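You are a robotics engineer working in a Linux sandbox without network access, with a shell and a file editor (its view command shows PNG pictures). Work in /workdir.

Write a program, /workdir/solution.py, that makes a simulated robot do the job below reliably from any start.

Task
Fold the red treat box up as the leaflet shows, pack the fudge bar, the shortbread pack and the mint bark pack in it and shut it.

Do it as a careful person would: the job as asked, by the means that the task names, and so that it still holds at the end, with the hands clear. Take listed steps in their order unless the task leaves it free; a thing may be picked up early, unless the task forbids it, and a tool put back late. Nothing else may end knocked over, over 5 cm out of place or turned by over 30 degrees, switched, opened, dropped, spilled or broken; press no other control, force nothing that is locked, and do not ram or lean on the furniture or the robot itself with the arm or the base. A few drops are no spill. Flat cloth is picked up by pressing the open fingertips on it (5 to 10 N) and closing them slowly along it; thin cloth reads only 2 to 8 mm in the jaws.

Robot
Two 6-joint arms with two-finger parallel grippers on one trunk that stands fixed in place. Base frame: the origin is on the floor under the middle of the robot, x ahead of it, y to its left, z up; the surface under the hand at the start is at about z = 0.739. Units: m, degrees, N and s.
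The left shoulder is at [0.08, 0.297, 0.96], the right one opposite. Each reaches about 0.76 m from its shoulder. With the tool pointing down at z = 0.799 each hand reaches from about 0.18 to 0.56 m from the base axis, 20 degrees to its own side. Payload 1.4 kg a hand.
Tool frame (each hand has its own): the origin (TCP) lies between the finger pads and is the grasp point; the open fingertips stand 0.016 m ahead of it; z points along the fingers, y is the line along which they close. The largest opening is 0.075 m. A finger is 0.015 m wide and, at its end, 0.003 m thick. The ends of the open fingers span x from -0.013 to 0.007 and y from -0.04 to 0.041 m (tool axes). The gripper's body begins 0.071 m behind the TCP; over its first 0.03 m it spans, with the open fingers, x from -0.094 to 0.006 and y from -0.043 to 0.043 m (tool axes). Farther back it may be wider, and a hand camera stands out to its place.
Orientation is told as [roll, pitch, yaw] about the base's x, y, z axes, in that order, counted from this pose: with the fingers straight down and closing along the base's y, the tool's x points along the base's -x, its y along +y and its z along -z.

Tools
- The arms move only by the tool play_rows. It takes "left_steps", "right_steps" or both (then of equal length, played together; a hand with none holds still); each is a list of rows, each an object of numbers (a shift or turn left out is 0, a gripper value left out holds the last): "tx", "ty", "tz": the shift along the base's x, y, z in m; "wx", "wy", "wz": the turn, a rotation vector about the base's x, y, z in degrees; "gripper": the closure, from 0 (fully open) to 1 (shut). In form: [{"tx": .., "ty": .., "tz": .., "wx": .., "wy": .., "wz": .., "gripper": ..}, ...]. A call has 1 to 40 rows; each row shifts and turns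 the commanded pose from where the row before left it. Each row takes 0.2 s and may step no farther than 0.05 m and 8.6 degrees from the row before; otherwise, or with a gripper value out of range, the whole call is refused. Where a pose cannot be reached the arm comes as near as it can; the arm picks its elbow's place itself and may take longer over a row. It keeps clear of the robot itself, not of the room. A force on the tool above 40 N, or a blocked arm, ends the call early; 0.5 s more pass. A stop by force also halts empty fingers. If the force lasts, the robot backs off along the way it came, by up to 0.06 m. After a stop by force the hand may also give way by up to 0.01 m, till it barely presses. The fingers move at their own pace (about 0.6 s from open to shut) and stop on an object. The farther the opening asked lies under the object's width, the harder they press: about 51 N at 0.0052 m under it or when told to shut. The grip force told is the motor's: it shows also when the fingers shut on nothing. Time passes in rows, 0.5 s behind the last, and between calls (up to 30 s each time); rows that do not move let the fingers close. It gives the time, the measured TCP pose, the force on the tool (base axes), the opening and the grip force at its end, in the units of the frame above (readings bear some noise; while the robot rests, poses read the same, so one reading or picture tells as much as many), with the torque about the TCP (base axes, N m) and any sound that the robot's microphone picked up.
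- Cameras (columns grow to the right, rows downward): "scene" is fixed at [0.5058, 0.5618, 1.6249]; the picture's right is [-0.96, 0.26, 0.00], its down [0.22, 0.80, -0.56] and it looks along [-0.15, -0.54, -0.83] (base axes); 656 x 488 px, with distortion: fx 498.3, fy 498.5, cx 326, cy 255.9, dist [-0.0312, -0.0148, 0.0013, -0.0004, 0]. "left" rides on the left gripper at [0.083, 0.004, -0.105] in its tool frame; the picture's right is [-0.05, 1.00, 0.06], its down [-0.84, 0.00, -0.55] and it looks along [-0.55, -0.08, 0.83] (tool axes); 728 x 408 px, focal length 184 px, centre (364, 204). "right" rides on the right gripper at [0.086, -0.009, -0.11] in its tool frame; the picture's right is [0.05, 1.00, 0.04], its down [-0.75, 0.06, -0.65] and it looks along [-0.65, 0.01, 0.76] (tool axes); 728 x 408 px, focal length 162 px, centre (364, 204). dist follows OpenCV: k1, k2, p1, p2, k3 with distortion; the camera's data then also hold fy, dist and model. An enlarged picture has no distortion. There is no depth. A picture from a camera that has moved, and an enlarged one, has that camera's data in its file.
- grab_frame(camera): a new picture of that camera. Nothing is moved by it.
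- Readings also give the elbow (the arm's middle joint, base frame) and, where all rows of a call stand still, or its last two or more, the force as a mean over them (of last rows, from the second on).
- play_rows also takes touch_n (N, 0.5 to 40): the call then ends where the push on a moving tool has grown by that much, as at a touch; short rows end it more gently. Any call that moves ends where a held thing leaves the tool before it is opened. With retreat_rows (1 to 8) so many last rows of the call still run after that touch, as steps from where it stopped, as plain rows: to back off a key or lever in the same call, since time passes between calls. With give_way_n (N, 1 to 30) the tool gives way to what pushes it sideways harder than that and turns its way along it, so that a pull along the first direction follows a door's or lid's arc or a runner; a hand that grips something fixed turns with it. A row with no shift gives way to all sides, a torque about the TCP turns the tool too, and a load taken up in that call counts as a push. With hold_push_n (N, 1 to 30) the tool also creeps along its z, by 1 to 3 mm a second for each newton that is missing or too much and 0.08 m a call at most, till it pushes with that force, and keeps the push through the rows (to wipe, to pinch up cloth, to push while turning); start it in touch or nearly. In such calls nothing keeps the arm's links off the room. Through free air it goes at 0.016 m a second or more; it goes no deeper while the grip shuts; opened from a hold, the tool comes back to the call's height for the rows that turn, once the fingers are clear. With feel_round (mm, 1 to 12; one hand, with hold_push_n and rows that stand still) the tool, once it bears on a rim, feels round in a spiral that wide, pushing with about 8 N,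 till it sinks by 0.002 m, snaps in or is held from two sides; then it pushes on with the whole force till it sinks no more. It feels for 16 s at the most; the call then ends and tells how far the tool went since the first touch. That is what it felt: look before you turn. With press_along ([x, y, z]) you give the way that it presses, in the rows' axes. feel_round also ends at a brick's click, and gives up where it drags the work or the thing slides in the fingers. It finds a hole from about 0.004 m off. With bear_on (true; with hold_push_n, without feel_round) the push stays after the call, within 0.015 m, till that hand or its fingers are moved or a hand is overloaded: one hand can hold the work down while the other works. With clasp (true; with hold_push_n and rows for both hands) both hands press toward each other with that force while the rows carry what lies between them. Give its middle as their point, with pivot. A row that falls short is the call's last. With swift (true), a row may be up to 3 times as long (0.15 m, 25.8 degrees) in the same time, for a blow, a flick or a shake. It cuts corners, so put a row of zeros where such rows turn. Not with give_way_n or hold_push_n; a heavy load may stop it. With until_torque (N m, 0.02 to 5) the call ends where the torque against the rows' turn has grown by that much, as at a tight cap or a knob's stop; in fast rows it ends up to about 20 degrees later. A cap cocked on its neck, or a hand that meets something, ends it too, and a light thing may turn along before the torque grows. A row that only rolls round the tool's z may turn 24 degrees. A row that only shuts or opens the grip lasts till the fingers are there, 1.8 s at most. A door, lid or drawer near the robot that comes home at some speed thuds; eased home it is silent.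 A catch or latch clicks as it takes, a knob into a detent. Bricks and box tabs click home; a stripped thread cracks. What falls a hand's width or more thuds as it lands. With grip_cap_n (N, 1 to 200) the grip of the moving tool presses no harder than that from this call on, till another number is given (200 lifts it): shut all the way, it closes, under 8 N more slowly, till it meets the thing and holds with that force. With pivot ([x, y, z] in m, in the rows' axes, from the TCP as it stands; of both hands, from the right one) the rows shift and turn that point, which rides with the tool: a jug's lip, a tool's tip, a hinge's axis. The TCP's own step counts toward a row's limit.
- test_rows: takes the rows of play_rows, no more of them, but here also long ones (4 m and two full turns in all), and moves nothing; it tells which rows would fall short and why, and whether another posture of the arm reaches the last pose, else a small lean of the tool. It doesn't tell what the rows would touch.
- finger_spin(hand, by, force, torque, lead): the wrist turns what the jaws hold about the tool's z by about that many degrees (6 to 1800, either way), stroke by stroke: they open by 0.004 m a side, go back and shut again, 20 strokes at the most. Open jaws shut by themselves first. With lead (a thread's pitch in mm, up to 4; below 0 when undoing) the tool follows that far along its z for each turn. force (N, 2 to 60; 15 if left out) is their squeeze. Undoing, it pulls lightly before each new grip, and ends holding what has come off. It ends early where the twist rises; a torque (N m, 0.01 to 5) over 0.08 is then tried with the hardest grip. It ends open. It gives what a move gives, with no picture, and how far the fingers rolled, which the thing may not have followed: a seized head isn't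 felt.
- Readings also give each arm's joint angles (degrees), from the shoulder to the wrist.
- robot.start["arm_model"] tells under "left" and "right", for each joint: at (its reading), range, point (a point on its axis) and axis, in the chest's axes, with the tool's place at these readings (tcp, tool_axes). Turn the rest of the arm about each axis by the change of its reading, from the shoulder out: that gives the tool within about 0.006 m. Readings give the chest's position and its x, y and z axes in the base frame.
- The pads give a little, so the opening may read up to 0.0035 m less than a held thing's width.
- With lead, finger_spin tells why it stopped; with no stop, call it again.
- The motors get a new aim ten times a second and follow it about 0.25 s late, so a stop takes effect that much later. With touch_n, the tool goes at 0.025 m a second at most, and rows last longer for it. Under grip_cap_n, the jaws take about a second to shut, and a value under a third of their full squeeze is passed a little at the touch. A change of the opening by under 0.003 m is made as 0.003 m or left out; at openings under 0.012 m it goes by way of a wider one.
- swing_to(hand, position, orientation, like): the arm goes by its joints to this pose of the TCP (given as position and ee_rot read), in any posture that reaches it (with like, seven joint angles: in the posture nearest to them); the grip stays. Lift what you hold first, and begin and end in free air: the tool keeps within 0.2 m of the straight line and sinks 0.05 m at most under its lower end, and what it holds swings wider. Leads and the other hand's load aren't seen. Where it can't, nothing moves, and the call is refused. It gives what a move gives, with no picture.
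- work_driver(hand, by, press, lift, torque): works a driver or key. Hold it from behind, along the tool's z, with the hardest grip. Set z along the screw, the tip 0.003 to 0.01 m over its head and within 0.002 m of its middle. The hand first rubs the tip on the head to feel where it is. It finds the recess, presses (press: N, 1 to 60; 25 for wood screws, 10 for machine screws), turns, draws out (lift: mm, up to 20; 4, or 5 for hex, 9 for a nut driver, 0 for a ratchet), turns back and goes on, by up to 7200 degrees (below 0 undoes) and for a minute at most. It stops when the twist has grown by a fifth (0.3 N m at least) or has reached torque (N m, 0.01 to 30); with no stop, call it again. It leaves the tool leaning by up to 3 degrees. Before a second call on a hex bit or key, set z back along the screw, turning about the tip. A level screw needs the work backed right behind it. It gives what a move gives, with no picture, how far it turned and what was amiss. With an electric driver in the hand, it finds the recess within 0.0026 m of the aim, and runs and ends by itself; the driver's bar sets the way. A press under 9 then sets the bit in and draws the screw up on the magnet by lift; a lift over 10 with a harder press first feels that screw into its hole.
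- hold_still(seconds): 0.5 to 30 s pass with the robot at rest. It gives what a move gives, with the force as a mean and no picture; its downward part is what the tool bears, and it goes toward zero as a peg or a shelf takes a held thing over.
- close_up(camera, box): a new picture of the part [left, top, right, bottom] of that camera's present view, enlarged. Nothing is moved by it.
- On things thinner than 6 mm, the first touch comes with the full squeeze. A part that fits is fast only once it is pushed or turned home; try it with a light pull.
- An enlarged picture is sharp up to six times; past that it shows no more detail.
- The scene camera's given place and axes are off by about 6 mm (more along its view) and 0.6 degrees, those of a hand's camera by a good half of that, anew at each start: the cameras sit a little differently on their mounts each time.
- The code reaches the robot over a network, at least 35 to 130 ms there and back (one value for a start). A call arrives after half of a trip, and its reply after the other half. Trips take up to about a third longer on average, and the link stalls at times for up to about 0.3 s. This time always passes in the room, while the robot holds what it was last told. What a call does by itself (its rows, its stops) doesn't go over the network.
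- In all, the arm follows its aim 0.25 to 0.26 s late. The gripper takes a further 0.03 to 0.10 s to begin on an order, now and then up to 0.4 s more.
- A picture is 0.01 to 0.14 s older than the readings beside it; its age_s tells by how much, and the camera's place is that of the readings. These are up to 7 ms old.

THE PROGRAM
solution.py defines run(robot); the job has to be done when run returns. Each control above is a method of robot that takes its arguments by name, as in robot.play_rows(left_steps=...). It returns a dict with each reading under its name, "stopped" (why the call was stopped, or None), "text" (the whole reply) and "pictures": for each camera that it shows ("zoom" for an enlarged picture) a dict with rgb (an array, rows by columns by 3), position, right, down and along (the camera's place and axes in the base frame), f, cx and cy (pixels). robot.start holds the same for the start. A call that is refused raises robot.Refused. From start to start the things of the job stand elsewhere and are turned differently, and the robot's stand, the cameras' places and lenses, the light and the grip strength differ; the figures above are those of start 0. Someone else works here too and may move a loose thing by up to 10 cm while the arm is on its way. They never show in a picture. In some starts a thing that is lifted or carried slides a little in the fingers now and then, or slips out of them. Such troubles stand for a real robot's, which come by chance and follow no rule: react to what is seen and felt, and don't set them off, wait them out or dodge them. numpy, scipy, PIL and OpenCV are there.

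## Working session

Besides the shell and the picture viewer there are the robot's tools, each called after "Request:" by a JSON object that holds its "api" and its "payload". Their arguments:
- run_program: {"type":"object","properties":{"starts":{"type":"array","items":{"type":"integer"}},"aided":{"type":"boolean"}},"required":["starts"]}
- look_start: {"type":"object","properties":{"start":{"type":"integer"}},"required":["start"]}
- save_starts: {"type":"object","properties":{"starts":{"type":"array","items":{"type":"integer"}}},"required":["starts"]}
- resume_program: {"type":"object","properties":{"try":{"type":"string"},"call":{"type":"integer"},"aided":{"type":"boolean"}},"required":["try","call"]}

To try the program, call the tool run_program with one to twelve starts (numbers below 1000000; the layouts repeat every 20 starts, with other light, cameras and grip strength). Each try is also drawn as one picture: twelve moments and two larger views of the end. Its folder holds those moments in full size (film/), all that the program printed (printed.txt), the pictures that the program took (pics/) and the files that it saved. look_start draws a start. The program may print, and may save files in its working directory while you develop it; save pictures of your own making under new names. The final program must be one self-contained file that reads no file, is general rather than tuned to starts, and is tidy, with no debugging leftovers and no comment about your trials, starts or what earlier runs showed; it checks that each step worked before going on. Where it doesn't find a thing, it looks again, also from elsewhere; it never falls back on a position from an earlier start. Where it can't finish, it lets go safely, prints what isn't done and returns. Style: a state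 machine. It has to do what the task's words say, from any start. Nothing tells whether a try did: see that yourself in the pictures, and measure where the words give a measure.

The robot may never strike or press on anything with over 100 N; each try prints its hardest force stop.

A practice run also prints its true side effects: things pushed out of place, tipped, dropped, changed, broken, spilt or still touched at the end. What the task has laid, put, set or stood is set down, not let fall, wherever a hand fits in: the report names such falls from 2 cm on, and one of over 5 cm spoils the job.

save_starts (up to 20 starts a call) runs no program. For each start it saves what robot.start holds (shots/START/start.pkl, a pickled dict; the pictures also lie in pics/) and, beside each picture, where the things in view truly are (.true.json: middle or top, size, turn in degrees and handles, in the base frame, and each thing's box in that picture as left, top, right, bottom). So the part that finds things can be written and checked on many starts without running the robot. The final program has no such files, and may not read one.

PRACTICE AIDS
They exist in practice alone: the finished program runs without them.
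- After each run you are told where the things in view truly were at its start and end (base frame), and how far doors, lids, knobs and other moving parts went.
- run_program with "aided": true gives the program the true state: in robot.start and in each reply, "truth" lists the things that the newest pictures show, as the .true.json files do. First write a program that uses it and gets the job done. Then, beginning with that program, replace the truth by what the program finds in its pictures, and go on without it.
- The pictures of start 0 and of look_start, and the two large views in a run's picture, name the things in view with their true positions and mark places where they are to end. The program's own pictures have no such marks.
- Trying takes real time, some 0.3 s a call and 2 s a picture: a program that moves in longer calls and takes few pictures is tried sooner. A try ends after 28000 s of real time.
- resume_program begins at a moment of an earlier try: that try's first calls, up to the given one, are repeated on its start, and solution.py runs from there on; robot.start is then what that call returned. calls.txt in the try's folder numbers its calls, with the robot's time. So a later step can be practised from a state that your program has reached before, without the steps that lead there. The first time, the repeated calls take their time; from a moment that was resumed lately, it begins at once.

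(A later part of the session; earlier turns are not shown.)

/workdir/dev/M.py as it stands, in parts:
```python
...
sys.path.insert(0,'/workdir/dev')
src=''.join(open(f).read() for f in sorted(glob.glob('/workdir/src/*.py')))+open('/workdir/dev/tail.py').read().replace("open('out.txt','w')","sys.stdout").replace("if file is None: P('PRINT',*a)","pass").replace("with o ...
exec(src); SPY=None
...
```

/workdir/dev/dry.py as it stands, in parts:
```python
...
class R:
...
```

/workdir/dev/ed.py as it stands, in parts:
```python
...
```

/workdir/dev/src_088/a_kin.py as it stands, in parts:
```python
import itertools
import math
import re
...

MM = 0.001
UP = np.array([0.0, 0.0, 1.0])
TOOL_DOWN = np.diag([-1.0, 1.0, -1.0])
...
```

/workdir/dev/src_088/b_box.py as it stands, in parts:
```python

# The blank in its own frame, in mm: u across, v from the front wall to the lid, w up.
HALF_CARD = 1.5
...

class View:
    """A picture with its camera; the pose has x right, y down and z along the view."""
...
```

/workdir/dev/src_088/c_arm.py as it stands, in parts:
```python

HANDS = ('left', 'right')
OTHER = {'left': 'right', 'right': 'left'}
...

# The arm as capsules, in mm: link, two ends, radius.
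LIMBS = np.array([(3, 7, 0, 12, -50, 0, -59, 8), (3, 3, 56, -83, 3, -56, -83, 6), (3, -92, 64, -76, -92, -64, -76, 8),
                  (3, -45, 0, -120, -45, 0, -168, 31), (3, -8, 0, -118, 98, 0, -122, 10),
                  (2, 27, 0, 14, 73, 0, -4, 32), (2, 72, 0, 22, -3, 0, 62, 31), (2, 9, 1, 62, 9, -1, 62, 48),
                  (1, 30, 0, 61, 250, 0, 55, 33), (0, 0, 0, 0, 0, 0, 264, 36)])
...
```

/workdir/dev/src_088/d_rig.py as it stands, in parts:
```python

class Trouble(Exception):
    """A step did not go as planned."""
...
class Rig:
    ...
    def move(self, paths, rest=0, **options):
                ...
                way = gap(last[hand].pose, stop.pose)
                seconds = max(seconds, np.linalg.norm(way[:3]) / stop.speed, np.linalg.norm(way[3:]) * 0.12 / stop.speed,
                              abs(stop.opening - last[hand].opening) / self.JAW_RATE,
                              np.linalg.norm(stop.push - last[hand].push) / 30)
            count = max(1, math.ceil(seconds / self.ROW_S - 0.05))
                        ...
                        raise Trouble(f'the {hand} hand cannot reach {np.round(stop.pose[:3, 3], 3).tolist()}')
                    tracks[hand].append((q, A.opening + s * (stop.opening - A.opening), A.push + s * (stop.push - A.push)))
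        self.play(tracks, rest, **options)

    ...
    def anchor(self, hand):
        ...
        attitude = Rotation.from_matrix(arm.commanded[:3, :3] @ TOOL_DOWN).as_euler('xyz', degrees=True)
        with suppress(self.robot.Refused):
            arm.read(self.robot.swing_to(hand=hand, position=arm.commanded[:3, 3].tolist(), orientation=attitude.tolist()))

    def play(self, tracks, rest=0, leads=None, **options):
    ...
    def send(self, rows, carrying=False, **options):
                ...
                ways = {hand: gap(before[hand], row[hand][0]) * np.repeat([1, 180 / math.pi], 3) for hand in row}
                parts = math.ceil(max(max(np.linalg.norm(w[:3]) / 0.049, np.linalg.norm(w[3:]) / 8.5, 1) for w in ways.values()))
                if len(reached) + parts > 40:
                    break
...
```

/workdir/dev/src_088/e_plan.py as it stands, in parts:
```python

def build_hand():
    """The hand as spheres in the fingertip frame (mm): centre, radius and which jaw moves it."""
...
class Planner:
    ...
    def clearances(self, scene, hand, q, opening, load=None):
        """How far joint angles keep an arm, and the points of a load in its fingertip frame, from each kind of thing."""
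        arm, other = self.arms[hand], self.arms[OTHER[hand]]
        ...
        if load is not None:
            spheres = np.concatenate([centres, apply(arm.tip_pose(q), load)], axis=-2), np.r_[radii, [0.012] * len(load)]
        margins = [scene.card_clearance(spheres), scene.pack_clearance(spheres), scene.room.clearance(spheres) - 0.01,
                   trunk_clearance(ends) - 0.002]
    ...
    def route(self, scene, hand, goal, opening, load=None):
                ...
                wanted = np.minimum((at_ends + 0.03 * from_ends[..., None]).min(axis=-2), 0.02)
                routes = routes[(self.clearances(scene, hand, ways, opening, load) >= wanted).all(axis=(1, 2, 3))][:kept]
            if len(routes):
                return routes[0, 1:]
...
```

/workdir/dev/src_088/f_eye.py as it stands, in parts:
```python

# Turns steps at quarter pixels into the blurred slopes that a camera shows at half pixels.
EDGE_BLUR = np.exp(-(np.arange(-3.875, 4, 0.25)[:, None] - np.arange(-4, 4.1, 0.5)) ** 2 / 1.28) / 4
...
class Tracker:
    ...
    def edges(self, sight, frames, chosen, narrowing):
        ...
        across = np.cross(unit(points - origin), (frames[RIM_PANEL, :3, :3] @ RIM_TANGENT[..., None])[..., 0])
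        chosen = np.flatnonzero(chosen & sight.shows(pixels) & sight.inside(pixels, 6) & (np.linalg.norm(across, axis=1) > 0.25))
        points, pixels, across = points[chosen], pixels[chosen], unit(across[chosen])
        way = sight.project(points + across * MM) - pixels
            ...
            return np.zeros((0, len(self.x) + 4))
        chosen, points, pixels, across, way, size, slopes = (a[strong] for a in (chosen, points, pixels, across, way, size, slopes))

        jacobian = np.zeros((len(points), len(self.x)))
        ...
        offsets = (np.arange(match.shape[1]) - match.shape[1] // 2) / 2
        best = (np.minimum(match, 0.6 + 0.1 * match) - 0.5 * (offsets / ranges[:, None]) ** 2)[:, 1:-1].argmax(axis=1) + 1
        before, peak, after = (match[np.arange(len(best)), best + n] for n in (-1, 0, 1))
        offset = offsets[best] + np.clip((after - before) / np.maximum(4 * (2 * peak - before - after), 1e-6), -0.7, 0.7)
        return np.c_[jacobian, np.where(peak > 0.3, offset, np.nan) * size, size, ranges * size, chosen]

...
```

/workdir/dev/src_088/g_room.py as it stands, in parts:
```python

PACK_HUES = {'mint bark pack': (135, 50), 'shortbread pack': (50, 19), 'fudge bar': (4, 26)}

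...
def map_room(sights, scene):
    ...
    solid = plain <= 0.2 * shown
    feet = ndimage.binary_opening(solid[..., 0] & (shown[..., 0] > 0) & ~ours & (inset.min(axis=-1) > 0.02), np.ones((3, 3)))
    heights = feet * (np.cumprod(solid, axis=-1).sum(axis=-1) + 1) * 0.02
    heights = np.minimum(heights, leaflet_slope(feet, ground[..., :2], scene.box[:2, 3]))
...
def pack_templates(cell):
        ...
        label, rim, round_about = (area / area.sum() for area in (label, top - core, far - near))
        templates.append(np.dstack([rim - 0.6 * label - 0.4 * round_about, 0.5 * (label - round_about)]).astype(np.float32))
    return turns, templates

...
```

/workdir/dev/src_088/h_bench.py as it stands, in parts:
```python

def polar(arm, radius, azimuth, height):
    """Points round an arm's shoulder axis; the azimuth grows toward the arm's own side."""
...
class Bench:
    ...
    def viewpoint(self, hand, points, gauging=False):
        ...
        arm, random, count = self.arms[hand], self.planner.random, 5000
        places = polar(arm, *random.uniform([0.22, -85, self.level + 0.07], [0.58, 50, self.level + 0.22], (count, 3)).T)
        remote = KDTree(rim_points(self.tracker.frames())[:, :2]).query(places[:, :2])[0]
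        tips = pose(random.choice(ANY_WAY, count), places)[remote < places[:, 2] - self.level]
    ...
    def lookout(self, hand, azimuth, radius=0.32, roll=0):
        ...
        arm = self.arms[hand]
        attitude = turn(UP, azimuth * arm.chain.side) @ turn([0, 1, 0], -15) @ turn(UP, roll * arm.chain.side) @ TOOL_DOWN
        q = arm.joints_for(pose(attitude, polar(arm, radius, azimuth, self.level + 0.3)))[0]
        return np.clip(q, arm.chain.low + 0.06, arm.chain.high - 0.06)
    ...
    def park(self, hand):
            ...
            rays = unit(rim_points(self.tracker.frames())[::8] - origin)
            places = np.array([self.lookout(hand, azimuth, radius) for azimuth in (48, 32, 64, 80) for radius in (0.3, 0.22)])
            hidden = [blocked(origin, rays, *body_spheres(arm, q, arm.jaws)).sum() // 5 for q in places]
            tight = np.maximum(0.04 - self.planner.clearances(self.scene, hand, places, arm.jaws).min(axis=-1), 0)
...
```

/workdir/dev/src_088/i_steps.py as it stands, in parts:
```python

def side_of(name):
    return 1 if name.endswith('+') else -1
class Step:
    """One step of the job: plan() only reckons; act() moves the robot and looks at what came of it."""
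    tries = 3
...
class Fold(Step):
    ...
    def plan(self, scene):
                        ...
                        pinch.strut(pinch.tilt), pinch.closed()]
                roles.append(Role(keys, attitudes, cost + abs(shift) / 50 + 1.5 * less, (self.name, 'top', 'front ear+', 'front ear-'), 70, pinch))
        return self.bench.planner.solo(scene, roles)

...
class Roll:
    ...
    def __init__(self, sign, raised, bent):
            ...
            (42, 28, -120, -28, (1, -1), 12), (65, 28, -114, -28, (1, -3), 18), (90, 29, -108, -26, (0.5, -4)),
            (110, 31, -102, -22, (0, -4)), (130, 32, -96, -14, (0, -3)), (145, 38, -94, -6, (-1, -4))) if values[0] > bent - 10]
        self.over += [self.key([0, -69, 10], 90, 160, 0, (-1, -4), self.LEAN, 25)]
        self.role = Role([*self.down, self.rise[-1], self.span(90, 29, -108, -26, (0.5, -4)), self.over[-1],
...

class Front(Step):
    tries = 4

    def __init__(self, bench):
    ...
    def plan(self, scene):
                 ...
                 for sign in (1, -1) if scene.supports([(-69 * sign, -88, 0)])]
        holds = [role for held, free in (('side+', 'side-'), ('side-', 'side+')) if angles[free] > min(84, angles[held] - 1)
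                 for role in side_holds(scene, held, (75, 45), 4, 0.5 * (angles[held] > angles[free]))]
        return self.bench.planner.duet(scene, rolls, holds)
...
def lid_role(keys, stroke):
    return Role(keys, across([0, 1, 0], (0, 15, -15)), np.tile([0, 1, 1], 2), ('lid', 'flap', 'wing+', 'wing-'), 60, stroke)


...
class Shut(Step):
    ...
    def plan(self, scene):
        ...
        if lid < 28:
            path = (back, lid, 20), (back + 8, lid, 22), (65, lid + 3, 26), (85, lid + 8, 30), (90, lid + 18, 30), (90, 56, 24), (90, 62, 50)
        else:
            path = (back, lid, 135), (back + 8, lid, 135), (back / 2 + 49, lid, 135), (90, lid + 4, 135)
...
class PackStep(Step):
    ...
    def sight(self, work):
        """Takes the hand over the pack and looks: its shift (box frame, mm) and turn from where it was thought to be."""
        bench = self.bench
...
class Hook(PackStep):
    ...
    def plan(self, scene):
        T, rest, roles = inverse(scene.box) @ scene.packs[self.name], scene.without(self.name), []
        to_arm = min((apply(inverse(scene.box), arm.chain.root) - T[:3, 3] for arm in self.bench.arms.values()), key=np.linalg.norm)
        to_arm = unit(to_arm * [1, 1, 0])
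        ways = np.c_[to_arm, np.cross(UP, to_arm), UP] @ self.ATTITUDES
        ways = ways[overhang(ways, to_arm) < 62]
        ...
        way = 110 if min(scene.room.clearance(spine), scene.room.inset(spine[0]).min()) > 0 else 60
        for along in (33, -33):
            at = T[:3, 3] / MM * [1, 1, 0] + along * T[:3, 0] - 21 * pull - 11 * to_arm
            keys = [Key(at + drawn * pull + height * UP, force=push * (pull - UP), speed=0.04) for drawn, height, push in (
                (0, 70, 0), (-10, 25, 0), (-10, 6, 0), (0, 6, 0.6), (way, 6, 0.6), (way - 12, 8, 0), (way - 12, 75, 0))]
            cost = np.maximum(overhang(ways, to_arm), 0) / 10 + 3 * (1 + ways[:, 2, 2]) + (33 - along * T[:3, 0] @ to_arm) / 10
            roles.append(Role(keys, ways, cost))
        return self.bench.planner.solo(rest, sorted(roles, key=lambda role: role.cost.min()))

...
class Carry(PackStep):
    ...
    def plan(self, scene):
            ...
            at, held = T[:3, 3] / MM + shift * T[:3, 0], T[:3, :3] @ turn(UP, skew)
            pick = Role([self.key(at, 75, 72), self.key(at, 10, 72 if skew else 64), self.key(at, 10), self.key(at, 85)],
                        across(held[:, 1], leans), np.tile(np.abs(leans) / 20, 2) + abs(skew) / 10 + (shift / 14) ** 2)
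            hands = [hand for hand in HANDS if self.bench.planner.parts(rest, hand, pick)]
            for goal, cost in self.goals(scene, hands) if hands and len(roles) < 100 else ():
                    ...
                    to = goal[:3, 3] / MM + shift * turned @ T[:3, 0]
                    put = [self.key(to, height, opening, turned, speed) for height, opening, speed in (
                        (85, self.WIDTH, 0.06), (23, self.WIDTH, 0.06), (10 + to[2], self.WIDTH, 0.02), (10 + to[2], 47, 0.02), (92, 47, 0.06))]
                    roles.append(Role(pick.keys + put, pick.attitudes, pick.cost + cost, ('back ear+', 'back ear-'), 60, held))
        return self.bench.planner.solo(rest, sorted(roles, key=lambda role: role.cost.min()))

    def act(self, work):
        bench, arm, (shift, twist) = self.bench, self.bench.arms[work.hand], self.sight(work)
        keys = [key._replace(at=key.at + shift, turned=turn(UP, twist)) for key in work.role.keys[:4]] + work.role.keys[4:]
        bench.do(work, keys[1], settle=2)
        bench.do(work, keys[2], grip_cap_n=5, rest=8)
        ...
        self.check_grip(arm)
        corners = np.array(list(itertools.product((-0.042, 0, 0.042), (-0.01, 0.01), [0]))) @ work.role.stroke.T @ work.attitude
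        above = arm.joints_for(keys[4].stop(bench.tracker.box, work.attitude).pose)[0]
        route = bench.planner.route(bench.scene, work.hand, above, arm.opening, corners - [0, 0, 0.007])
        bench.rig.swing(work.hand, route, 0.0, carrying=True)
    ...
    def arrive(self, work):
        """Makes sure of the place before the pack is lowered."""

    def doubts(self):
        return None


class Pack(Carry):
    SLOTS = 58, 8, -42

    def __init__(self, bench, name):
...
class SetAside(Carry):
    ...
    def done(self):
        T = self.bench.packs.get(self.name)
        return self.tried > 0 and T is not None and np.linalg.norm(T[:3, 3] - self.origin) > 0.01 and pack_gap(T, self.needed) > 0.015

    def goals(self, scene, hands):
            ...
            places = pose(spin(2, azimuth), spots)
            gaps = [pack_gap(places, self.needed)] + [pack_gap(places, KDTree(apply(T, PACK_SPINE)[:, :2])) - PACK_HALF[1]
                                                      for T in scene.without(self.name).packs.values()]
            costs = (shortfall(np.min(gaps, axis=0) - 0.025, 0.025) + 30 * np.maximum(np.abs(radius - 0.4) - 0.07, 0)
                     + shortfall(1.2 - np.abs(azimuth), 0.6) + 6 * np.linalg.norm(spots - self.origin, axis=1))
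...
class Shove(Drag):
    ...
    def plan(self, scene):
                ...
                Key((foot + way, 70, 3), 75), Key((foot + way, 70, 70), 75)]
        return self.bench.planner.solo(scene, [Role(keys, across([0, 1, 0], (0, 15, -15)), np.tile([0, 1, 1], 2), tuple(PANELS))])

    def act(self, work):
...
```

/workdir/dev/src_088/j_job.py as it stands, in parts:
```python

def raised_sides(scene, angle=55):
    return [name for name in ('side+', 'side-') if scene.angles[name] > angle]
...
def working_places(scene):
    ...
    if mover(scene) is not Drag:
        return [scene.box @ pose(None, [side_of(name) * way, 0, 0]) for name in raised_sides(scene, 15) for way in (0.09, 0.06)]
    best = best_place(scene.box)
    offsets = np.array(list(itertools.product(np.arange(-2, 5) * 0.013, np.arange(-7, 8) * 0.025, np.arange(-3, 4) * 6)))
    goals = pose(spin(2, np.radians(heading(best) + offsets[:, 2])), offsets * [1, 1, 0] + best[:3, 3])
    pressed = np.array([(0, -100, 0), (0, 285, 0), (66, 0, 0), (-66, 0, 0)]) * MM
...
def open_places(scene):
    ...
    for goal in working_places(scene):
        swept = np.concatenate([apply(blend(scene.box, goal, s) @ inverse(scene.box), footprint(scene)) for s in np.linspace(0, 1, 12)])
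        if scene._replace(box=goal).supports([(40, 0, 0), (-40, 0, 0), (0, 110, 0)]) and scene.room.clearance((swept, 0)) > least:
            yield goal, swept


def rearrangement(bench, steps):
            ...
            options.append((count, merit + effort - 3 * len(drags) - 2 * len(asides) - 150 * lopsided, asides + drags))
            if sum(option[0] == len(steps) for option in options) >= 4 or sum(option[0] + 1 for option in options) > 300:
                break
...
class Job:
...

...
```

```bash
cd /workdir && cat > dev/t.py <<'E'
from ed import edit
edit('a','import itertools\n','''"""Folds the red treat box as its leaflet shows, packs the three treats into it and shuts it.

Job, at the end of this file, is the state machine: it surveys the table, and then takes each Step of
the leaflet through plan, act and check until the pictures show that the step has worked. The steps
rest on a Bench, which joins a Tracker (the box and its creases, seen by the cameras), a Planner
(hands, attitudes and free ways) and a Rig (the arms' moves).
"""
import itertools
''','MM = 0.001\n','''
# ---- Geometry and kinematics ----

MM = 0.001
''')
edit('b','# The blank in its own','# ---- The box ----\n\n# The blank in its own',
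 'class View:','# ---- Pictures ----\n\nclass View:')
edit('c',"HANDS = ('left', 'right')","# ---- The arms ----\n\nHANDS = ('left', 'right')","0.075\n\n\n# The arm as","0.075\n\n# The arm as")
edit('d','class Trouble(','# ---- Moving ----\n\nclass Trouble(',
"""                seconds = max(seconds, np.linalg.norm(way[:3]) / stop.speed, np.linalg.norm(way[3:]) * 0.12 / stop.speed,
""","""                seconds = max(seconds, np.linalg.norm(way[:3]) / stop.speed,
                              np.linalg.norm(way[3:]) * 0.12 / stop.speed,
""",
"""                    tracks[hand].append((q, A.opening + s * (stop.opening - A.opening), A.push + s * (stop.push - A.push)))
""","""                    opening = A.opening + s * (stop.opening - A.opening)
                    tracks[hand].append((q, opening, A.push + s * (stop.push - A.push)))
""",
"""        with suppress(self.robot.Refused):
            arm.read(self.robot.swing_to(hand=hand, position=arm.commanded[:3, 3].tolist(), orientation=attitude.tolist()))
""","""        position = arm.commanded[:3, 3]
        with suppress(self.robot.Refused):
            arm.read(self.robot.swing_to(hand=hand, position=position.tolist(), orientation=attitude.tolist()))
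""",
"""                parts = math.ceil(max(max(np.linalg.norm(w[:3]) / 0.049, np.linalg.norm(w[3:]) / 8.5, 1) for w in ways.values()))
""","""                parts = math.ceil(max(max(np.linalg.norm(way[:3]) / 0.049, np.linalg.norm(way[3:]) / 8.5, 1)
                                      for way in ways.values()))
""")
edit('e','def build_hand(','# ---- Planning ----\n\ndef build_hand(',
"How far joint angles keep an arm, and the points of a load in its fingertip frame, from each kind of thing.","How far joint angles keep an arm, and a load (points in its fingertip frame), from each kind of thing.",
"""            spheres = np.concatenate([centres, apply(arm.tip_pose(q), load)], axis=-2), np.r_[radii, [0.012] * len(load)]
""","""            spheres = (np.concatenate([centres, apply(arm.tip_pose(q), load)], axis=-2),
                       np.r_[radii, [0.012] * len(load)])
""",
"""                routes = routes[(self.clearances(scene, hand, ways, opening, load) >= wanted).all(axis=(1, 2, 3))][:kept]
""","""                free = (self.clearances(scene, hand, ways, opening, load) >= wanted).all(axis=(1, 2, 3))
                routes = routes[free][:kept]
""")
edit('f','# Turns steps at quarter','# ---- Seeing the box ----\n\n# Turns steps at quarter',
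"""        chosen = np.flatnonzero(chosen & sight.shows(pixels) & sight.inside(pixels, 6) & (np.linalg.norm(across, axis=1) > 0.25))
""","""        broadside = np.linalg.norm(across, axis=1) > 0.25
        chosen = np.flatnonzero(chosen & sight.shows(pixels) & sight.inside(pixels, 6) & broadside)
""",
"slopes = (a[strong] for a in","slopes = (\n            values[strong] for values in",
"""        best = (np.minimum(match, 0.6 + 0.1 * match) - 0.5 * (offsets / ranges[:, None]) ** 2)[:, 1:-1].argmax(axis=1) + 1
""","""        scores = np.minimum(match, 0.6 + 0.1 * match) - 0.5 * (offsets / ranges[:, None]) ** 2
        best = scores[:, 1:-1].argmax(axis=1) + 1
""",
"""        offset = offsets[best] + np.clip((after - before) / np.maximum(4 * (2 * peak - before - after), 1e-6), -0.7, 0.7)
""","""        vertex = (after - before) / np.maximum(4 * (2 * peak - before - after), 1e-6)
        offset = offsets[best] + np.clip(vertex, -0.7, 0.7)
""")
edit('g','PACK_HUES = {','# ---- Seeing the table and the packs ----\n\nPACK_HUES = {',
"""    feet = ndimage.binary_opening(solid[..., 0] & (shown[..., 0] > 0) & ~ours & (inset.min(axis=-1) > 0.02), np.ones((3, 3)))
""","""    feet = solid[..., 0] & (shown[..., 0] > 0) & ~ours & (inset.min(axis=-1) > 0.02)
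    feet = ndimage.binary_opening(feet, np.ones((3, 3)))
""",
"""        templates.append(np.dstack([rim - 0.6 * label - 0.4 * round_about, 0.5 * (label - round_about)]).astype(np.float32))
""","""        layers = rim - 0.6 * label - 0.4 * round_about, 0.5 * (label - round_about)
        templates.append(np.dstack(layers).astype(np.float32))
""")
edit('h','def polar(','# ---- The bench ----\n\ndef polar(',
"""        places = polar(arm, *random.uniform([0.22, -85, self.level + 0.07], [0.58, 50, self.level + 0.22], (count, 3)).T)
""","""        low, high = [0.22, -85, self.level + 0.07], [0.58, 50, self.level + 0.22]
        places = polar(arm, *random.uniform(low, high, (count, 3)).T)
""",
"""        attitude = turn(UP, azimuth * arm.chain.side) @ turn([0, 1, 0], -15) @ turn(UP, roll * arm.chain.side) @ TOOL_DOWN
""","""        side = arm.chain.side
        attitude = turn(UP, azimuth * side) @ turn([0, 1, 0], -15) @ turn(UP, roll * side) @ TOOL_DOWN
""")
edit('i','def side_of(','# ---- The steps ----\n\ndef side_of(',
"plan() only reckons; act() moves the robot and looks at what came of it.",
"plan() only reckons and act() moves the robot. doubts() names the creases to\n    measure afterwards, with their ranges, and done() tells from what was seen whether the step has worked.",
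"""                roles.append(Role(keys, attitudes, cost + abs(shift) / 50 + 1.5 * less, (self.name, 'top', 'front ear+', 'front ear-'), 70, pinch))
""","""                touches = self.name, 'top', 'front ear+', 'front ear-'
                roles.append(Role(keys, attitudes, cost + abs(shift) / 50 + 1.5 * less, touches, 70, pinch))
""",
"""(0, -3)), (145, 38, -94, -6, (-1, -4))) if values[0] > bent - 10]""","""(0, -3)), (145, 38, -94, -6, (-1, -4)))
            if values[0] > bent - 10]""",
"""(85, lid + 8, 30), (90, lid + 18, 30), (90, 56, 24), (90, 62, 50)""","""(85, lid + 8, 30),
                    (90, lid + 18, 30), (90, 56, 24), (90, 62, 50))""","path = (back, lid, 20),","path = ((back, lid, 20),",
"Takes the hand over the pack and looks: its shift (box frame, mm) and turn from where it was thought to be.","Takes the hand over the pack and looks: its shift (box frame, mm) and turn from where it was expected.",
"""        to_arm = min((apply(inverse(scene.box), arm.chain.root) - T[:3, 3] for arm in self.bench.arms.values()), key=np.linalg.norm)
        to_arm = unit(to_arm * [1, 1, 0])
""","""        to_arms = [apply(inverse(scene.box), arm.chain.root) - T[:3, 3] for arm in self.bench.arms.values()]
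        to_arm = unit(min(to_arms, key=np.linalg.norm) * [1, 1, 0])
""",
"""            keys = [Key(at + drawn * pull + height * UP, force=push * (pull - UP), speed=0.04) for drawn, height, push in (
                (0, 70, 0), (-10, 25, 0), (-10, 6, 0), (0, 6, 0.6), (way, 6, 0.6), (way - 12, 8, 0), (way - 12, 75, 0))]
            cost = np.maximum(overhang(ways, to_arm), 0) / 10 + 3 * (1 + ways[:, 2, 2]) + (33 - along * T[:3, 0] @ to_arm) / 10
            roles.append(Role(keys, ways, cost))
""","""            keys = [Key(at + drawn * pull + height * UP, force=push * (pull - UP), speed=0.04)
                    for drawn, height, push in path]
            roles.append(Role(keys, ways, cost + (33 - along * T[:3, 0] @ to_arm) / 10))
""","""        for along in (33, -33):
""","""        path = (0, 70, 0), (-10, 25, 0), (-10, 6, 0), (0, 6, 0.6), (way, 6, 0.6), (way - 12, 8, 0), (way - 12, 75, 0)
        cost = np.maximum(overhang(ways, to_arm), 0) / 10 + 3 * (1 + ways[:, 2, 2])
        for along in (33, -33):
""",
"""                    put = [self.key(to, height, opening, turned, speed) for height, opening, speed in (…(92, 47, 0.06))]
""","""                    put = [self.key(to, height, opening, turned, speed) for height, opening, speed in (
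                        (85, self.WIDTH, 0.06), (23, self.WIDTH, 0.06), (10 + to[2], self.WIDTH, 0.02),
                        (10 + to[2], 47, 0.02), (92, 47, 0.06))]
""",
"""            pick = Role([self.key(at, 75, 72), self.key(at, 10, 72 if skew else 64), self.key(at, 10), self.key(at, 85)],
                        across(held[:, 1], leans), np.tile(np.abs(leans) / 20, 2) + abs(skew) / 10 + (shift / 14) ** 2)
""","""            keys = [self.key(at, 75, 72), self.key(at, 10, 72 if skew else 64), self.key(at, 10), self.key(at, 85)]
            pick = Role(keys, across(held[:, 1], leans),
                        np.tile(np.abs(leans) / 20, 2) + abs(skew) / 10 + (shift / 14) ** 2)
""",
"for key in work.role.keys[:4]] + work.role.keys[4:]","for key in work.role.keys[:4]]\n        keys += work.role.keys[4:]",
"""(-0.01, 0.01), [0]))) @ work.role.stroke.T @ work.attitude
""","""(-0.01, 0.01), [0])))
        load = corners @ work.role.stroke.T @ work.attitude - [0, 0, 0.007]
""","arm.opening, corners - [0, 0, 0.007])","arm.opening, load)",
"""        return self.tried > 0 and T is not None and np.linalg.norm(T[:3, 3] - self.origin) > 0.01 and pack_gap(T, self.needed) > 0.015
""","""        moved = self.tried > 0 and T is not None and np.linalg.norm(T[:3, 3] - self.origin) > 0.01
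        return moved and pack_gap(T, self.needed) > 0.015
""",
"""            gaps = [pack_gap(places, self.needed)] + [pack_gap(places, KDTree(apply(T, PACK_SPINE)[:, :2])) - PACK_HALF[1]
                                                      for T in""","""            gaps = [pack_gap(places, self.needed)]
            gaps += [pack_gap(places, KDTree(apply(T, PACK_SPINE)[:, :2])) - PACK_HALF[1]
                     for T in""",
"""        return self.bench.planner.solo(scene, [Role(keys, across([0, 1, 0], (0, 15, -15)), np.tile([0, 1, 1], 2), tuple(PANELS))])
""","""        role = Role(keys, across([0, 1, 0], (0, 15, -15)), np.tile([0, 1, 1], 2), tuple(PANELS))
        return self.bench.planner.solo(scene, [role])
""",
'''before the pack is lowered."""

    def doubts(self):
        return None
''','''before the pack is lowered."""
''',
"class Pack(Carry):\n",'class Pack(Carry):\n    """Lays a pack into the rearmost free place on the floor of the box."""\n',
"class Front(Step):\n",'class Front(Step):\n    """One hand holds a side wall; the other one does the Roll, and presses till it hears both tabs click."""\n')
edit('j','def raised_sides(','# ---- The job ----\n\ndef raised_sides(',
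"""    offsets = np.array(list(itertools.product(np.arange(-2, 5) * 0.013, np.arange(-7, 8) * 0.025, np.arange(-3, 4) * 6)))
""","""    offsets = np.array(list(itertools.product(range(-2, 5), range(-7, 8), range(-3, 4)))) * [0.013, 0.025, 6]
""",
"""        swept = np.concatenate([apply(blend(scene.box, goal, s)…> least:
""","""        swept = np.concatenate([apply(blend(scene.box, goal, s) @ inverse(scene.box), footprint(scene))
                                for s in np.linspace(0, 1, 12)])
        on_table = scene._replace(box=goal).supports([(40, 0, 0), (-40, 0, 0), (0, 110, 0)])
        if on_table and scene.room.clearance((swept, 0)) > least:
""",
"""            if sum(option[0] == len(steps) for option in options) >= 4 or sum(option[0] + 1 for option in options) > 300:
""","""            counts = [option[0] for option in options]
            if counts.count(len(steps)) >= 4 or sum(counts) + len(counts) > 300:
""")
E
dev/py dev/t.py && cat > dev/wrap.py <<'E'
import tokenize,io,glob,ast
for f in sorted(glob.glob('/workdir/src/*.py')):
    s0=s=open(f).read(); skip=set()
    while True:
        L=s.split('\n'); bad=[i for i,l in enumerate(L) if len(l)>120 and '# DEV' not in l and l not in skip]
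        if not bad: break
        i=bad[0]; stack=[]; C=[]; prev=None
        for t in tokenize.generate_tokens(io.StringIO(s).readline):
            if t.start[0]==i+1 and stack and prev.start[0]==i+1 and t.type!=tokenize.NL and (prev.string==',' or t.string in('for','if')):
                ind=stack[-1]; a=L[i][:t.start[1]].rstrip(); b=' '*ind+L[i][t.start[1]:]
                if len(a)<=120 and len(b)<=120: C.append((len(stack)*100-60*(t.string=='for')-20*(t.string=='if')+abs(len(a)-98)*0.5,a,b))
            if t.type==tokenize.OP and t.string in '([{': stack.append(t.end[1])
            if t.type==tokenize.OP and t.string in ')]}': stack.pop()
            prev=t
        if not C: skip.add(L[i]); print('??',L[i]); continue
        _,a,b=min(C); L[i:i+1]=[a,b]; s='\n'.join(L); print(a[-50:].strip(),' ⏎ ',b.strip()[:60])
    assert ast.dump(ast.parse(s))==ast.dump(ast.parse(s0)); open(f,'w').write(s)
E
python3 dev/wrap.py
```

```text
2 * np.isclose(R, part.attitude).all(axis=(1, 2))  ⏎  for part in self.shunned if part.hand == hand)
spheres(arm, q, key.opening * MM, bare, stop.pose)  ⏎  for bare in (0, 15, role.depth))
scene.pack_clearance(whole) - 0.002,  ⏎  scene.room.clearance(whole) - 0.003])
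(features[..., n], template[..., n], cv2.TM_CCORR)  ⏎  for template in templates])
, azimuth, radius) for azimuth in (48, 32, 64, 80)  ⏎  for radius in (0.3, 0.22)])
nch.key(62, tilt=5), pinch.key(press=pinch.PRESS),  ⏎  pinch.key(pull=pinch.pull, press=pinch.PRESS),
t in np.linspace(pinch.level, pinch.tilt, 7)[1:]],  ⏎  grip_cap_n=200)
across([1, 0, 0], (0, 15, -15, 30, -30, -45)),  ⏎  np.tile([0, 0.5, 0.5, 2, 2, 4], 2) + cost + 2 * (abs(v) < 30
pply(T, at) / MM + UP * up, force=T[:3, 2] * push,  ⏎  angles={self.name: angle if now is None else now}, speed=0.0
[self.key(edge + [0, -25, 25], raised, bent, -36),  ⏎  self.key([0, edge[1] - 10, 0], raised, bent, -36)]
at, [self.sign * 50, 0, 0]), opening, (0, *force),  ⏎  turn([-1, 0, 0], tilt) @ turn([0, -self.sign, 0], lean),
holds = [role  ⏎  for held, free in (('side+', 'side-'), ('side-', 'side+')) i
([0, 1, 1], 2), ('lid', 'flap', 'wing+', 'wing-'),  ⏎  60, stroke)
(55, 12), lid_key(35, 10), lid_key(22, 5, off=10),  ⏎  lid_key(22, 5, off=35, up=10)]
0], lean), angles={'back': 88, 'lid': self.AJAR},  ⏎  speed=speed)
speed=0.06), self.horn(-125, lean=4, speed=0.06),  ⏎  self.horn(-100, push=tuck / 3, lean=4),
sher._replace(touches=(*pusher.touches, 'back'))],  ⏎  [horn], together=True)
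=speed, squeeze=opening * (opening == self.WIDTH),  ⏎  contact=(0, 0, -7))
pick.keys + put, pick.attitudes, pick.cost + cost,  ⏎  ('back ear+', 'back ear-'), 60, held))
uct((0, 10, -10, 20, -20), (0, 18, -18, 30, -30)),  ⏎  key=lambda grasp: np.abs(grasp).sum())
attitude).pose, hand_spheres(key.opening * MM)[0])  ⏎  for key in part.role.keys]
* way, 0, 0]) for name in raised_sides(scene, 15)  ⏎  for way in (0.09, 0.06)]
asides = [SetAside(bench, name, needed)  ⏎  for name, T in bench.packs.items() if pack_gap(T, KDTree(nee
, 'side' + mark, (86.5 * sign, 0, 90 - 90 * sign),  ⏎  49, (0, 28, -28, 55, -55), 94, 88, 35)
'wing' + mark, (82.2 * sign, 240, 90 - 90 * sign),  ⏎  40.6, (0, 22, -22), 100, 90)
```

```bash
cd /workdir && cat > dev/t.py <<'E'
from ed import edit
edit('h',"""radius) for azimuth in (48, 32, 64, 80)
                               for radius in""","""radius)
                               for azimuth in (48, 32, 64, 80) for radius in""")
edit('i',"""        holds = [role
                 for held, free in (('side+', 'side-'), ('side-', 'side+')) if angles""","""        holds = [role for held, free in (('side+', 'side-'), ('side-', 'side+'))
                 if angles""",
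"""np.tile([0, 1, 1], 2), ('lid', 'flap', 'wing+', 'wing-'),
                60, stroke)""","""np.tile([0, 1, 1], 2),
                ('lid', 'flap', 'wing+', 'wing-'), 60, stroke)""")
edit('j',"""0, 0]) for name in raised_sides(scene, 15)
                for way in""","""0, 0])
                for name in raised_sides(scene, 15) for way in""",
"    sides = [Fold(bench, 'fold a side wall up'…Lift(bench), Stand","""    sides = [Fold(bench, 'fold a side wall up', 'side' + mark, crease=(86.5 * sign, 0, 90 - 90 * sign),
                  length=49, shifts=(0, 28, -28, 55, -55), goal=94, enough=88, tilt=35) for mark, sign in signs]
    sides.sort(key=lambda step: rehearse([step], bench.scene._replace(packs={}))[:2], reverse=True)
    return [*sides,
            *(Ear(bench, 'fold a front ear in', 'front ear' + mark) for mark, _ in signs),
            Fold(bench, 'ease the inner wall off the table', 'inner', crease=(0, -144, -90),
                 length=50, shifts=(0, 20, -20), goal=90, enough=8, tilt=26),
            Front(bench),
            *(Ear(bench, 'fold a back ear in', 'back ear' + mark) for mark, _ in signs),
            *(Fold(bench, 'fold a lid wing up', 'wing' + mark, crease=(82.2 * sign, 240, 90 - 90 * sign),
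                   length=40.6, shifts=(0, 22, -22), goal=100, enough=90) for mark, sign in signs),
            Fold(bench, 'fold the lid flap up', 'flap', crease=(0, 313.8, 90),
                 length=40.2, shifts=(0, 22, -22), goal=58, enough=52),
            Lift(bench), Stand""",
"    def run(self, state):…job.run(job.survey)\n","""    def run(self):
        state, setbacks = self.survey, 0
        while state:
            try:
                state = state()
            except Exception as trouble:
                print(f'Setback: {trouble}.')
                if state == self.leave:
                    break
                setbacks += 1
                state = self.recover if setbacks < self.MOST_SETBACKS else self.leave
        self.report()

    def report(self):
        if self.agenda is None:
            print('Not done: the whole job.')
        elif self.agenda:
            print(f'Not done: {"; ".join(step.title for step in self.agenda)}.')
        else:
            print('The box is folded, packed and shut.')


def run(robot):
    Job(robot).run()
""",
"""        if self.agenda != []:…'the whole job')
""","",
'''or None at the end."""
''','''or None at the end."""
    MOST_SETBACKS = 40
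''')
edit('/workdir/dev/tail.py',"    P('END',SPY.n","    job.report(); P('END',SPY.n")
E
dev/py dev/t.py && python3 dev/final.py; cat dev/all.sh; cat dev/mock.py | head -80
```

```text
unused ['_']
undefined {'crease', 'u'}
124767 2568 long 0
#!/bin/bash
# dev/all.sh starts... : mock in two processes
export OMP_NUM_THREADS=1 OPENBLAS_NUM_THREADS=1
echo "$@" | tr ' ' '\n' | xargs -P2 -n1 timeout 400 python3 /workdir/dev/mock.py 2>&1 | grep -v '^Not done' > /workdir/dev/all.txt
"""offline rehearsal: python3 dev/mock.py [-v] starts..."""
import sys,time,traceback; sys.path.insert(0,'/workdir/dev')
import L
from L import *
V='-v' in sys.argv
def I(v): return '('+' '.join('%d'%round(k) for k in v)+')'
L.I=I; L.P=lambda *a: print(*a) if V else None
class Robot:
    class Refused(Exception): pass
    def __init__(s,k): s.start=pickle.load(open(f'/workdir/shots/{k}/start.pkl','rb'))
class W: pass
def send(self,rows,carrying=False,**o):
    W.rows+=len(rows); W.calls+=1+len(rows)//40
    for h,(T,op) in rows[-1].items():
        a=self.arms[h]; a.commanded=T; a.q=a.aim+a.push_torque(a.aim,a.push)*a.ERROR_MEAN[12:18]; a.reading=a.chain.forward(a.q)
        a.opening=op if op>0 else 0.041 if W.job.agenda and isinstance(W.job.agenda[0],Carry) and (o.get('grip_cap_n')==5 or h in W.job.bench.carried) else 0.003
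    self.clicks+=1
Rig.send=send; Rig.anchor=lambda s,h:None
class F:
    def shows(s,c): return True
def look(self,hands,doubts=(),whole=False,**o): W.pics+=1+len(hands); return F(),[]
Bench.look=look
def spot(self,name,hand,near,reach=0.14):
    W.pics+=2
    if reach<0.1:
        r=W.job.parts[0].role; k=r.keys[6]; W.packs[name]=self.tracker.box@pose(k.turned@r.stroke,np.r_[k.at[:2],10]*MM)
    st=W.job.agenda[0]
    if isinstance(st,Hook) and st.tried:
        K=W.job.parts[0].role.keys; W.packs[name]=pose(None,self.tracker.box[:3,:3]@(K[4].at-K[3].at)*MM*0.9)@W.packs[name]
    self.packs[name]=W.packs[name]; return True
Bench.spot_pack=spot
def seek(self,name):
    W.out.append('SEEK'); self.packs[name]=W.packs[name]; self.room=self.room.without(W.packs[name])
Bench.seek_pack=seek
def tag(s): return type(s).__name__[:5]+':'+''.join(w[0] for w in getattr(s,'name','').split())+(s.name[-1] if getattr(s,'name',' ')[-1] in '+-' else '')
def boxs(T): return I(np.r_[T[:2,3]*1000,heading(T)])
def one(k):
    t0=time.time(); W.rows=W.calls=W.pics=0; W.out=o=[]; job=W.job=Job(Robot(k)); b=job.bench; state=job.survey; last=None; slow=0
    while state:
        n=state.__name__; t=time.time()
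        try:
            if n=='act':
                s=tag(job.agenda[0]); m='%s%d'%(job.parts[0].hand[0].upper(),-sum(p.merit for p in job.parts))
                if s!=last: o.append(s+m)
                elif not o[-1].endswith(m): o[-1]+=','+m
                last=s
            b.planner.why=[]
            state=state()
            if n=='survey':
                W.packs={nm:b.tracker.box@inverse(true_box(k))@pose(turn(UP,t['yaw']),t['centre']) for nm,t in true_packs(k).items()}
                for nm in b.packs:
                    if nm not in W.packs or np.linalg.norm((b.packs[nm]-W.packs[nm])[:2,3])<0.02: W.packs[nm]=b.packs[nm]
                b.packs.update(W.packs); b.room=map_room(b.kept,b.scene); o.append(boxs(b.tracker.box))
            if n=='plan' and state!=job.act and V: print('why',tag(job.agenda[0]),b.planner.why[-8:])
            if n=='rearrange':
                o.append('[RE '+' '.join(tag(s)+(boxs(s.goal) if isinstance(s,Drag) else '') for s in job.agenda if s.optional)+' %ds]'%(time.time()-t))
                if V: print(getattr(rearrangement,'debug',None))
        except Trouble as e:
            o.append(f'!{n}:{e}!'); state=None if n=='leave' else job.recover
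            if V: traceback.print_exc(limit=-3)
            if sum(x[0]=='!' for x in o)>2: break
    print(k,'OK' if job.agenda==[] else 'FAIL','%ds r%d c%d p%d'%(time.time()-t0,W.rows,W.calls,W.pics),*o,flush=True)
    return job
if __name__=='__main__':
    for k in sys.argv[1:]:
        if k[0]!='-': one(int(k))
```

```bash
cd /workdir && dev/all.sh 7 4 && cut -c1-600 dev/all.txt; python3 dev/final.py; grep -n 'DEV\|truth\|pickle\|open(' solution.py
```

```text
4 OK 32s r3357 c331 p170 (261 228 -176) [RE  0s] Fold:s-L26 [RE Shove:(321 232 -176) 1s] Shove:L0 Fold:s-L0,L6 [RE SetAs:fb Drag:(395 10 180) 12s] SetAs:fbR3 Drag:L1 Fold:s+R1,L1,L2 Ear:fe+L0 Ear:fe-L1 Fold:iL1 Front:L1 Ear:be+R2 Ear:be-R1 Fold:w+R0 Fold:w-R0 Fold:fR0 Lift:R0 Stand:R7 Pack:mbpL0 Pack:spL0 Pack:fbR7 Shut:R0
7 OK 34s r3408 c346 p178 (316 -109 -33) Fold:s+R0 [RE SetAs:fb Drag:(395 -10 0) 12s] SetAs:fbL1 Drag:R1 Fold:s-R2,R1,R2 Ear:fe+R1 Ear:fe-R0 Fold:iR1 Front:R0 Ear:be+L2 Ear:be-L2 Fold:w+L0 Fold:w-L0 Fold:fL0 Lift:L0 Stand:L7 [RE SetAs:mbp 0s] SetAs:mbpR1 Pack:mbpR0 [RE SetAs:sp 0s] [RE Hook:sp SetAs:sp 0s] Hook:spL8 SetAs:spL4 Pack:spL0 Pack:fbL7 Shut:L0
unused ['_']
undefined {'crease', 'u'}
124767 2568 long 0
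362:    """One arm: its readings, its commanded pose and the errors that lie between them and the truth.
```

Request:
{"api": "run_program", "payload": {"starts": [47,50], "aided": false}}

```text
start 47: the program ran to its end; ended at 1295 s after 761 calls; force stops 0; side effects: none; picture: runs/089_start47/film.png
truly, at the start (base frame, m): red treat box middle [0.323, -0.112, 0.736], turned -33.0 degrees; fudge bar middle [0.367, 0.24, 0.745], turned -141.0 degrees; red treat box inside top [0.324, -0.11, 0.738], turned -33.0 degrees; shortbread pack middle [0.691, 0.205, 0.745], turned 79.0 degrees; mint bark pack middle [0.268, -0.46, 0.745], turned 151.0 degrees; red treat box right front ear middle [0.352, -0.271, 0.736], turned to -0.0 degrees (shut 90.0, open 0.0); red treat box front wall middle [0.26, -0.209, 0.736], turned to -0.0 degrees (shut 90.0, open 0.0); red treat box left back ear middle [0.293, 0.046, 0.736], turned to 0.0 degrees (shut 90.0, open 0.0); red treat box right side middle [0.416, -0.172, 0.736], turned to 0.0 degrees (shut 90.0, open 0.0); red treat box wall top middle [0.244, -0.232, 0.736], turned to -0.0 degrees (shut 90.0, open 0.0); red treat box inner wall middle [0.229, -0.255, 0.736], turned to 0.0 degrees (shut 90.0, open 0.0); red treat box left side middle [0.23, -0.051, 0.736], turned to 0.0 degrees (shut 90.0, open 0.0); red treat box left lid wing middle [0.364, 0.137, 0.736], turned to 0.0 degrees (shut 90.0, open 0.0); red treat box back wall middle [0.387, -0.014, 0.736], turned to -0.0 degrees (shut 90.0, open 0.0); red treat box left front ear middle [0.166, -0.149, 0.736], turned to -0.0 degrees (shut 90.0, open 0.0); red treat box lid middle [0.447, 0.079, 0.736], turned to 0.0 degrees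 (shut 90.0, open 0.0)
truly, at the end (base frame, m): red treat box middle [0.411, -0.061, 0.736], turned -2.0 degrees; red treat box inside top [0.411, -0.059, 0.738], turned -2.0 degrees; powdered sugar canister middle [0.575, -0.516, 0.835], turned -34.0 degrees; red treat box wall top middle [0.408, -0.149, 0.786], turned to 80.4 degrees (shut 90.0, open 0.0); red treat box left front ear middle [0.351, -0.147, 0.761], turned to 89.6 degrees (shut 90.0, open 0.0); red treat box front wall middle [0.408, -0.152, 0.761], turned to 89.5 degrees (shut 90.0, open 0.0); red treat box inner wall middle [0.408, -0.145, 0.762], turned to 98.6 degrees (shut 90.0, open 0.0)
truly, parts that move: red treat box right front ear turns from 90 (shut) to 0 (open) degrees: -0 at the start, -40.3 to 165.3 on the way, 89.6 at the end; red treat box front wall turns from 90 (shut) to 0 (open) degrees: -0 at the start, -0 to 90.6 on the way, 89.5 at the end; red treat box left back ear turns from 90 (shut) to 0 (open) degrees: 0 at the start, -36.8 to 169 on the way, 89.5 at the end; red treat box right side turns from 90 (shut) to 0 (open) degrees: 0 at the start, 0 to 151.9 on the way, 89.6 at the end; red treat box wall top turns from 90 (shut) to 0 (open) degrees: -0 at the start, -0 to 82.3 on the way, 80.4 at the end; red treat box inner wall turns from 90 (shut) to 0 (open) degrees: 0 at the start, 0 to 129 on the way, 98.6 at the end; red treat box left side turns from 90 (shut) to 0 (open) degrees: 0 at the start, 0 to 151.1 on the way, 89.6 at the end; red treat box left lid wing turns from 90 (shut) to 0 (open) degrees: 0 at the start, 0 to 168.5 on the way, 89.7 at the end
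Setback: the fudge bar is not in the jaws.
The box is folded, packed and shut.

start 50: the program ran to its end; ended at 1281 s after 747 calls; force stops 0; side effects: none; picture: runs/089_start50/film.png
truly, at the start (base frame, m): red treat box middle [0.429, 0.049, 0.747], turned 150.0 degrees; fudge bar middle [0.408, 0.343, 0.756], turned -162.0 degrees; red treat box inside top [0.428, 0.047, 0.748], turned 150.0 degrees; shortbread pack middle [0.311, -0.4, 0.755], turned -109.0 degrees; mint bark pack middle [0.743, 0.368, 0.755], turned -44.0 degrees; red treat box right back ear middle [0.275, 0.003, 0.747], turned to 0.0 degrees (shut 90.0, open 0.0); red treat box right lid wing middle [0.227, -0.102, 0.747], turned to 0.0 degrees (shut 90.0, open 0.0); red treat box back wall middle [0.371, -0.053, 0.747], turned to -0.0 degrees (shut 90.0, open 0.0); red treat box lid middle [0.317, -0.149, 0.747], turned to 0.0 degrees (shut 90.0, open 0.0); red treat box right front ear middle [0.39, 0.206, 0.747], turned to -0.0 degrees (shut 90.0, open 0.0); red treat box right side middle [0.332, 0.103, 0.747], turned to 0.0 degrees (shut 90.0, open 0.0); red treat box lid flap middle [0.264, -0.242, 0.747], turned to 0.0 degrees (shut 90.0, open 0.0); red treat box left lid wing middle [0.403, -0.202, 0.747], turned to 0.0 degrees (shut 90.0, open 0.0); red treat box left back ear middle [0.468, -0.107, 0.747], turned to 0.0 degrees (shut 90.0, open 0.0); red treat box front wall middle [0.486, 0.15, 0.747], turned to -0.0 degrees (shut 90.0, open 0.0); red treat box wall top middle [0.5, 0.174, 0.747], turned to -0.0 degrees (shut 90.0, open 0.0)
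truly, at the end (base frame, m): red treat box middle [0.387, 0.042, 0.747], turned 177.0 degrees; fudge bar middle [0.389, 0.084, 0.759], turned 176.0 degrees; spray bottle middle [0.291, -0.606, 0.88], turned -5.0 degrees
truly, parts that move: red treat box right back ear turns from 90 (shut) to 0 (open) degrees: 0 at the start, -75.4 to 168.3 on the way, 89.5 at the end; red treat box right lid wing turns from 90 (shut) to 0 (open) degrees: 0 at the start, 0 to 164.2 on the way, 89.8 at the end; red treat box back wall turns from 90 (shut) to 0 (open) degrees: -0 at the start, -0.4 to 90.5 on the way, 87.6 at the end; red treat box lid turns from 90 (shut) to 0 (open) degrees: 0 at the start, -1.1 to 94.6 on the way, 94.6 at the end; red treat box right front ear turns from 90 (shut) to 0 (open) degrees: -0 at the start, -75.4 to 160.3 on the way, 89.6 at the end; red treat box right side turns from 90 (shut) to 0 (open) degrees: 0 at the start, 0 to 160.1 on the way, 89.6 at the end; red treat box lid flap turns from 90 (shut) to 0 (open) degrees: 0 at the start, 0 to 108 on the way, 85.1 at the end; red treat box left lid wing turns from 90 (shut) to 0 (open) degrees: 0 at the start, 0 to 165.9 on the way, 91.8 at the end
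The box is folded, packed and shut.
```

View /workdir/runs/089_start47/film.png

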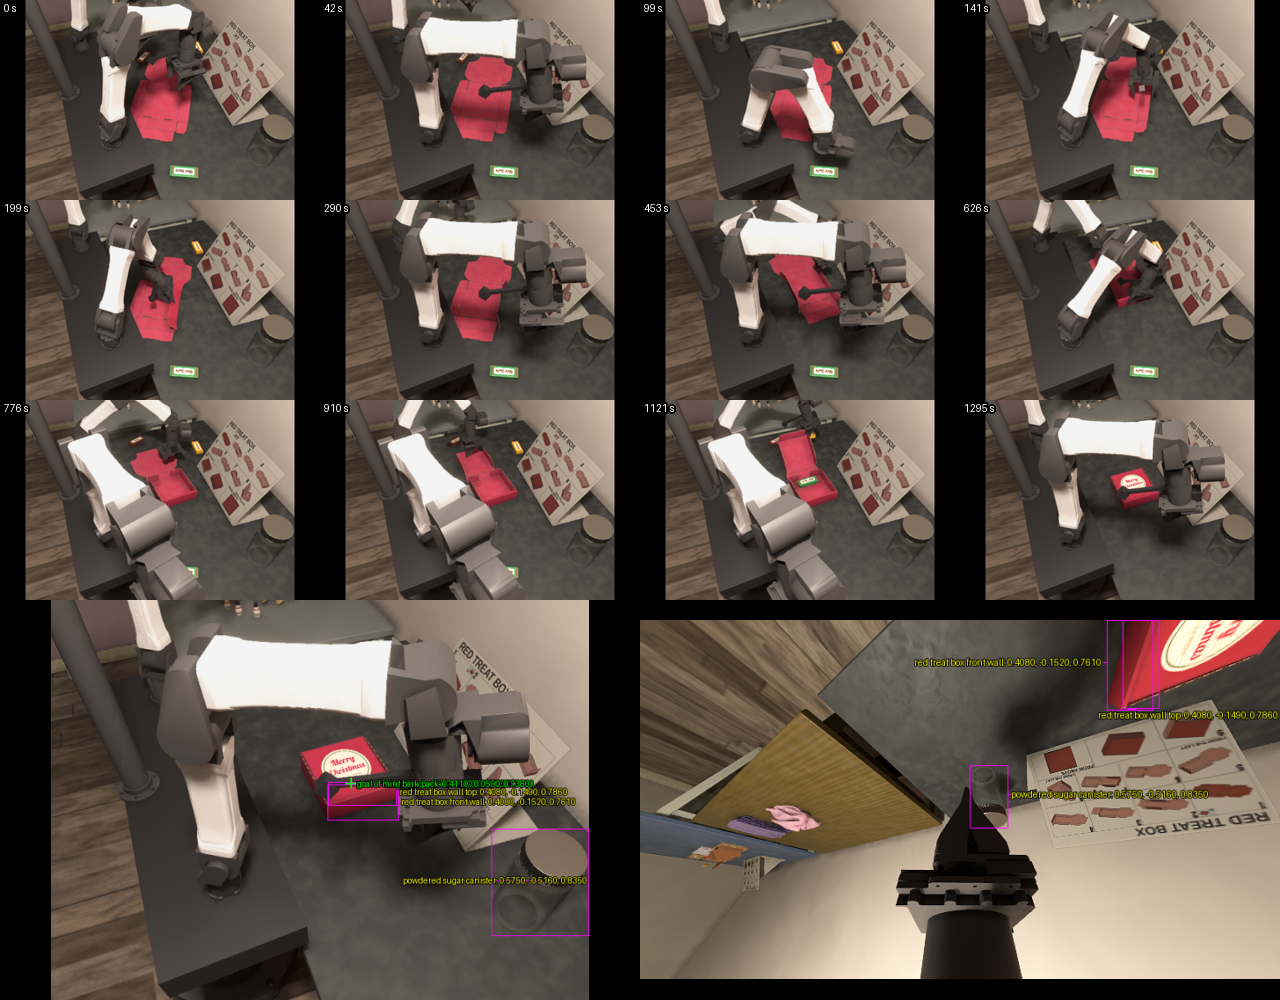

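```bash
cd /workdir && cp solution.py dev/sol_089.py; ls runs/089_start47 runs/089_start47/film; ls runs/089_start47/pics | tail -8; tail -12 runs/089_start47/calls.txt | cut -c1-160
```

```text
runs/089_start47:
calls.txt
film
film.png
pics
printed.txt
solution.py

runs/089_start47/film:
00_0s.png
01_42s.png
02_99s.png
03_141s.png
04_199s.png
05_290s.png
06_453s.png
07_626s.png
08_776s.png
09_910s.png
10_1121s.png
11_1295s.png
792_zoom.json
792_zoom.png
793_right.json
793_right.png
819_zoom.json
819_zoom.png
820_left.json
820_left.png
750 1278.0 s play_rows
751 1279.4 s play_rows
752 1281.0 s play_rows
753 1283.0 s play_rows
754 1285.5 s play_rows
755 1286.2 s swing_to
756 1287.6 s play_rows
757 1290.2 s play_rows
758 1293.8 s play_rows
759 1294.6 s swing_to
760 1294.7 s close_up
761 1294.8 s grab_frame
```

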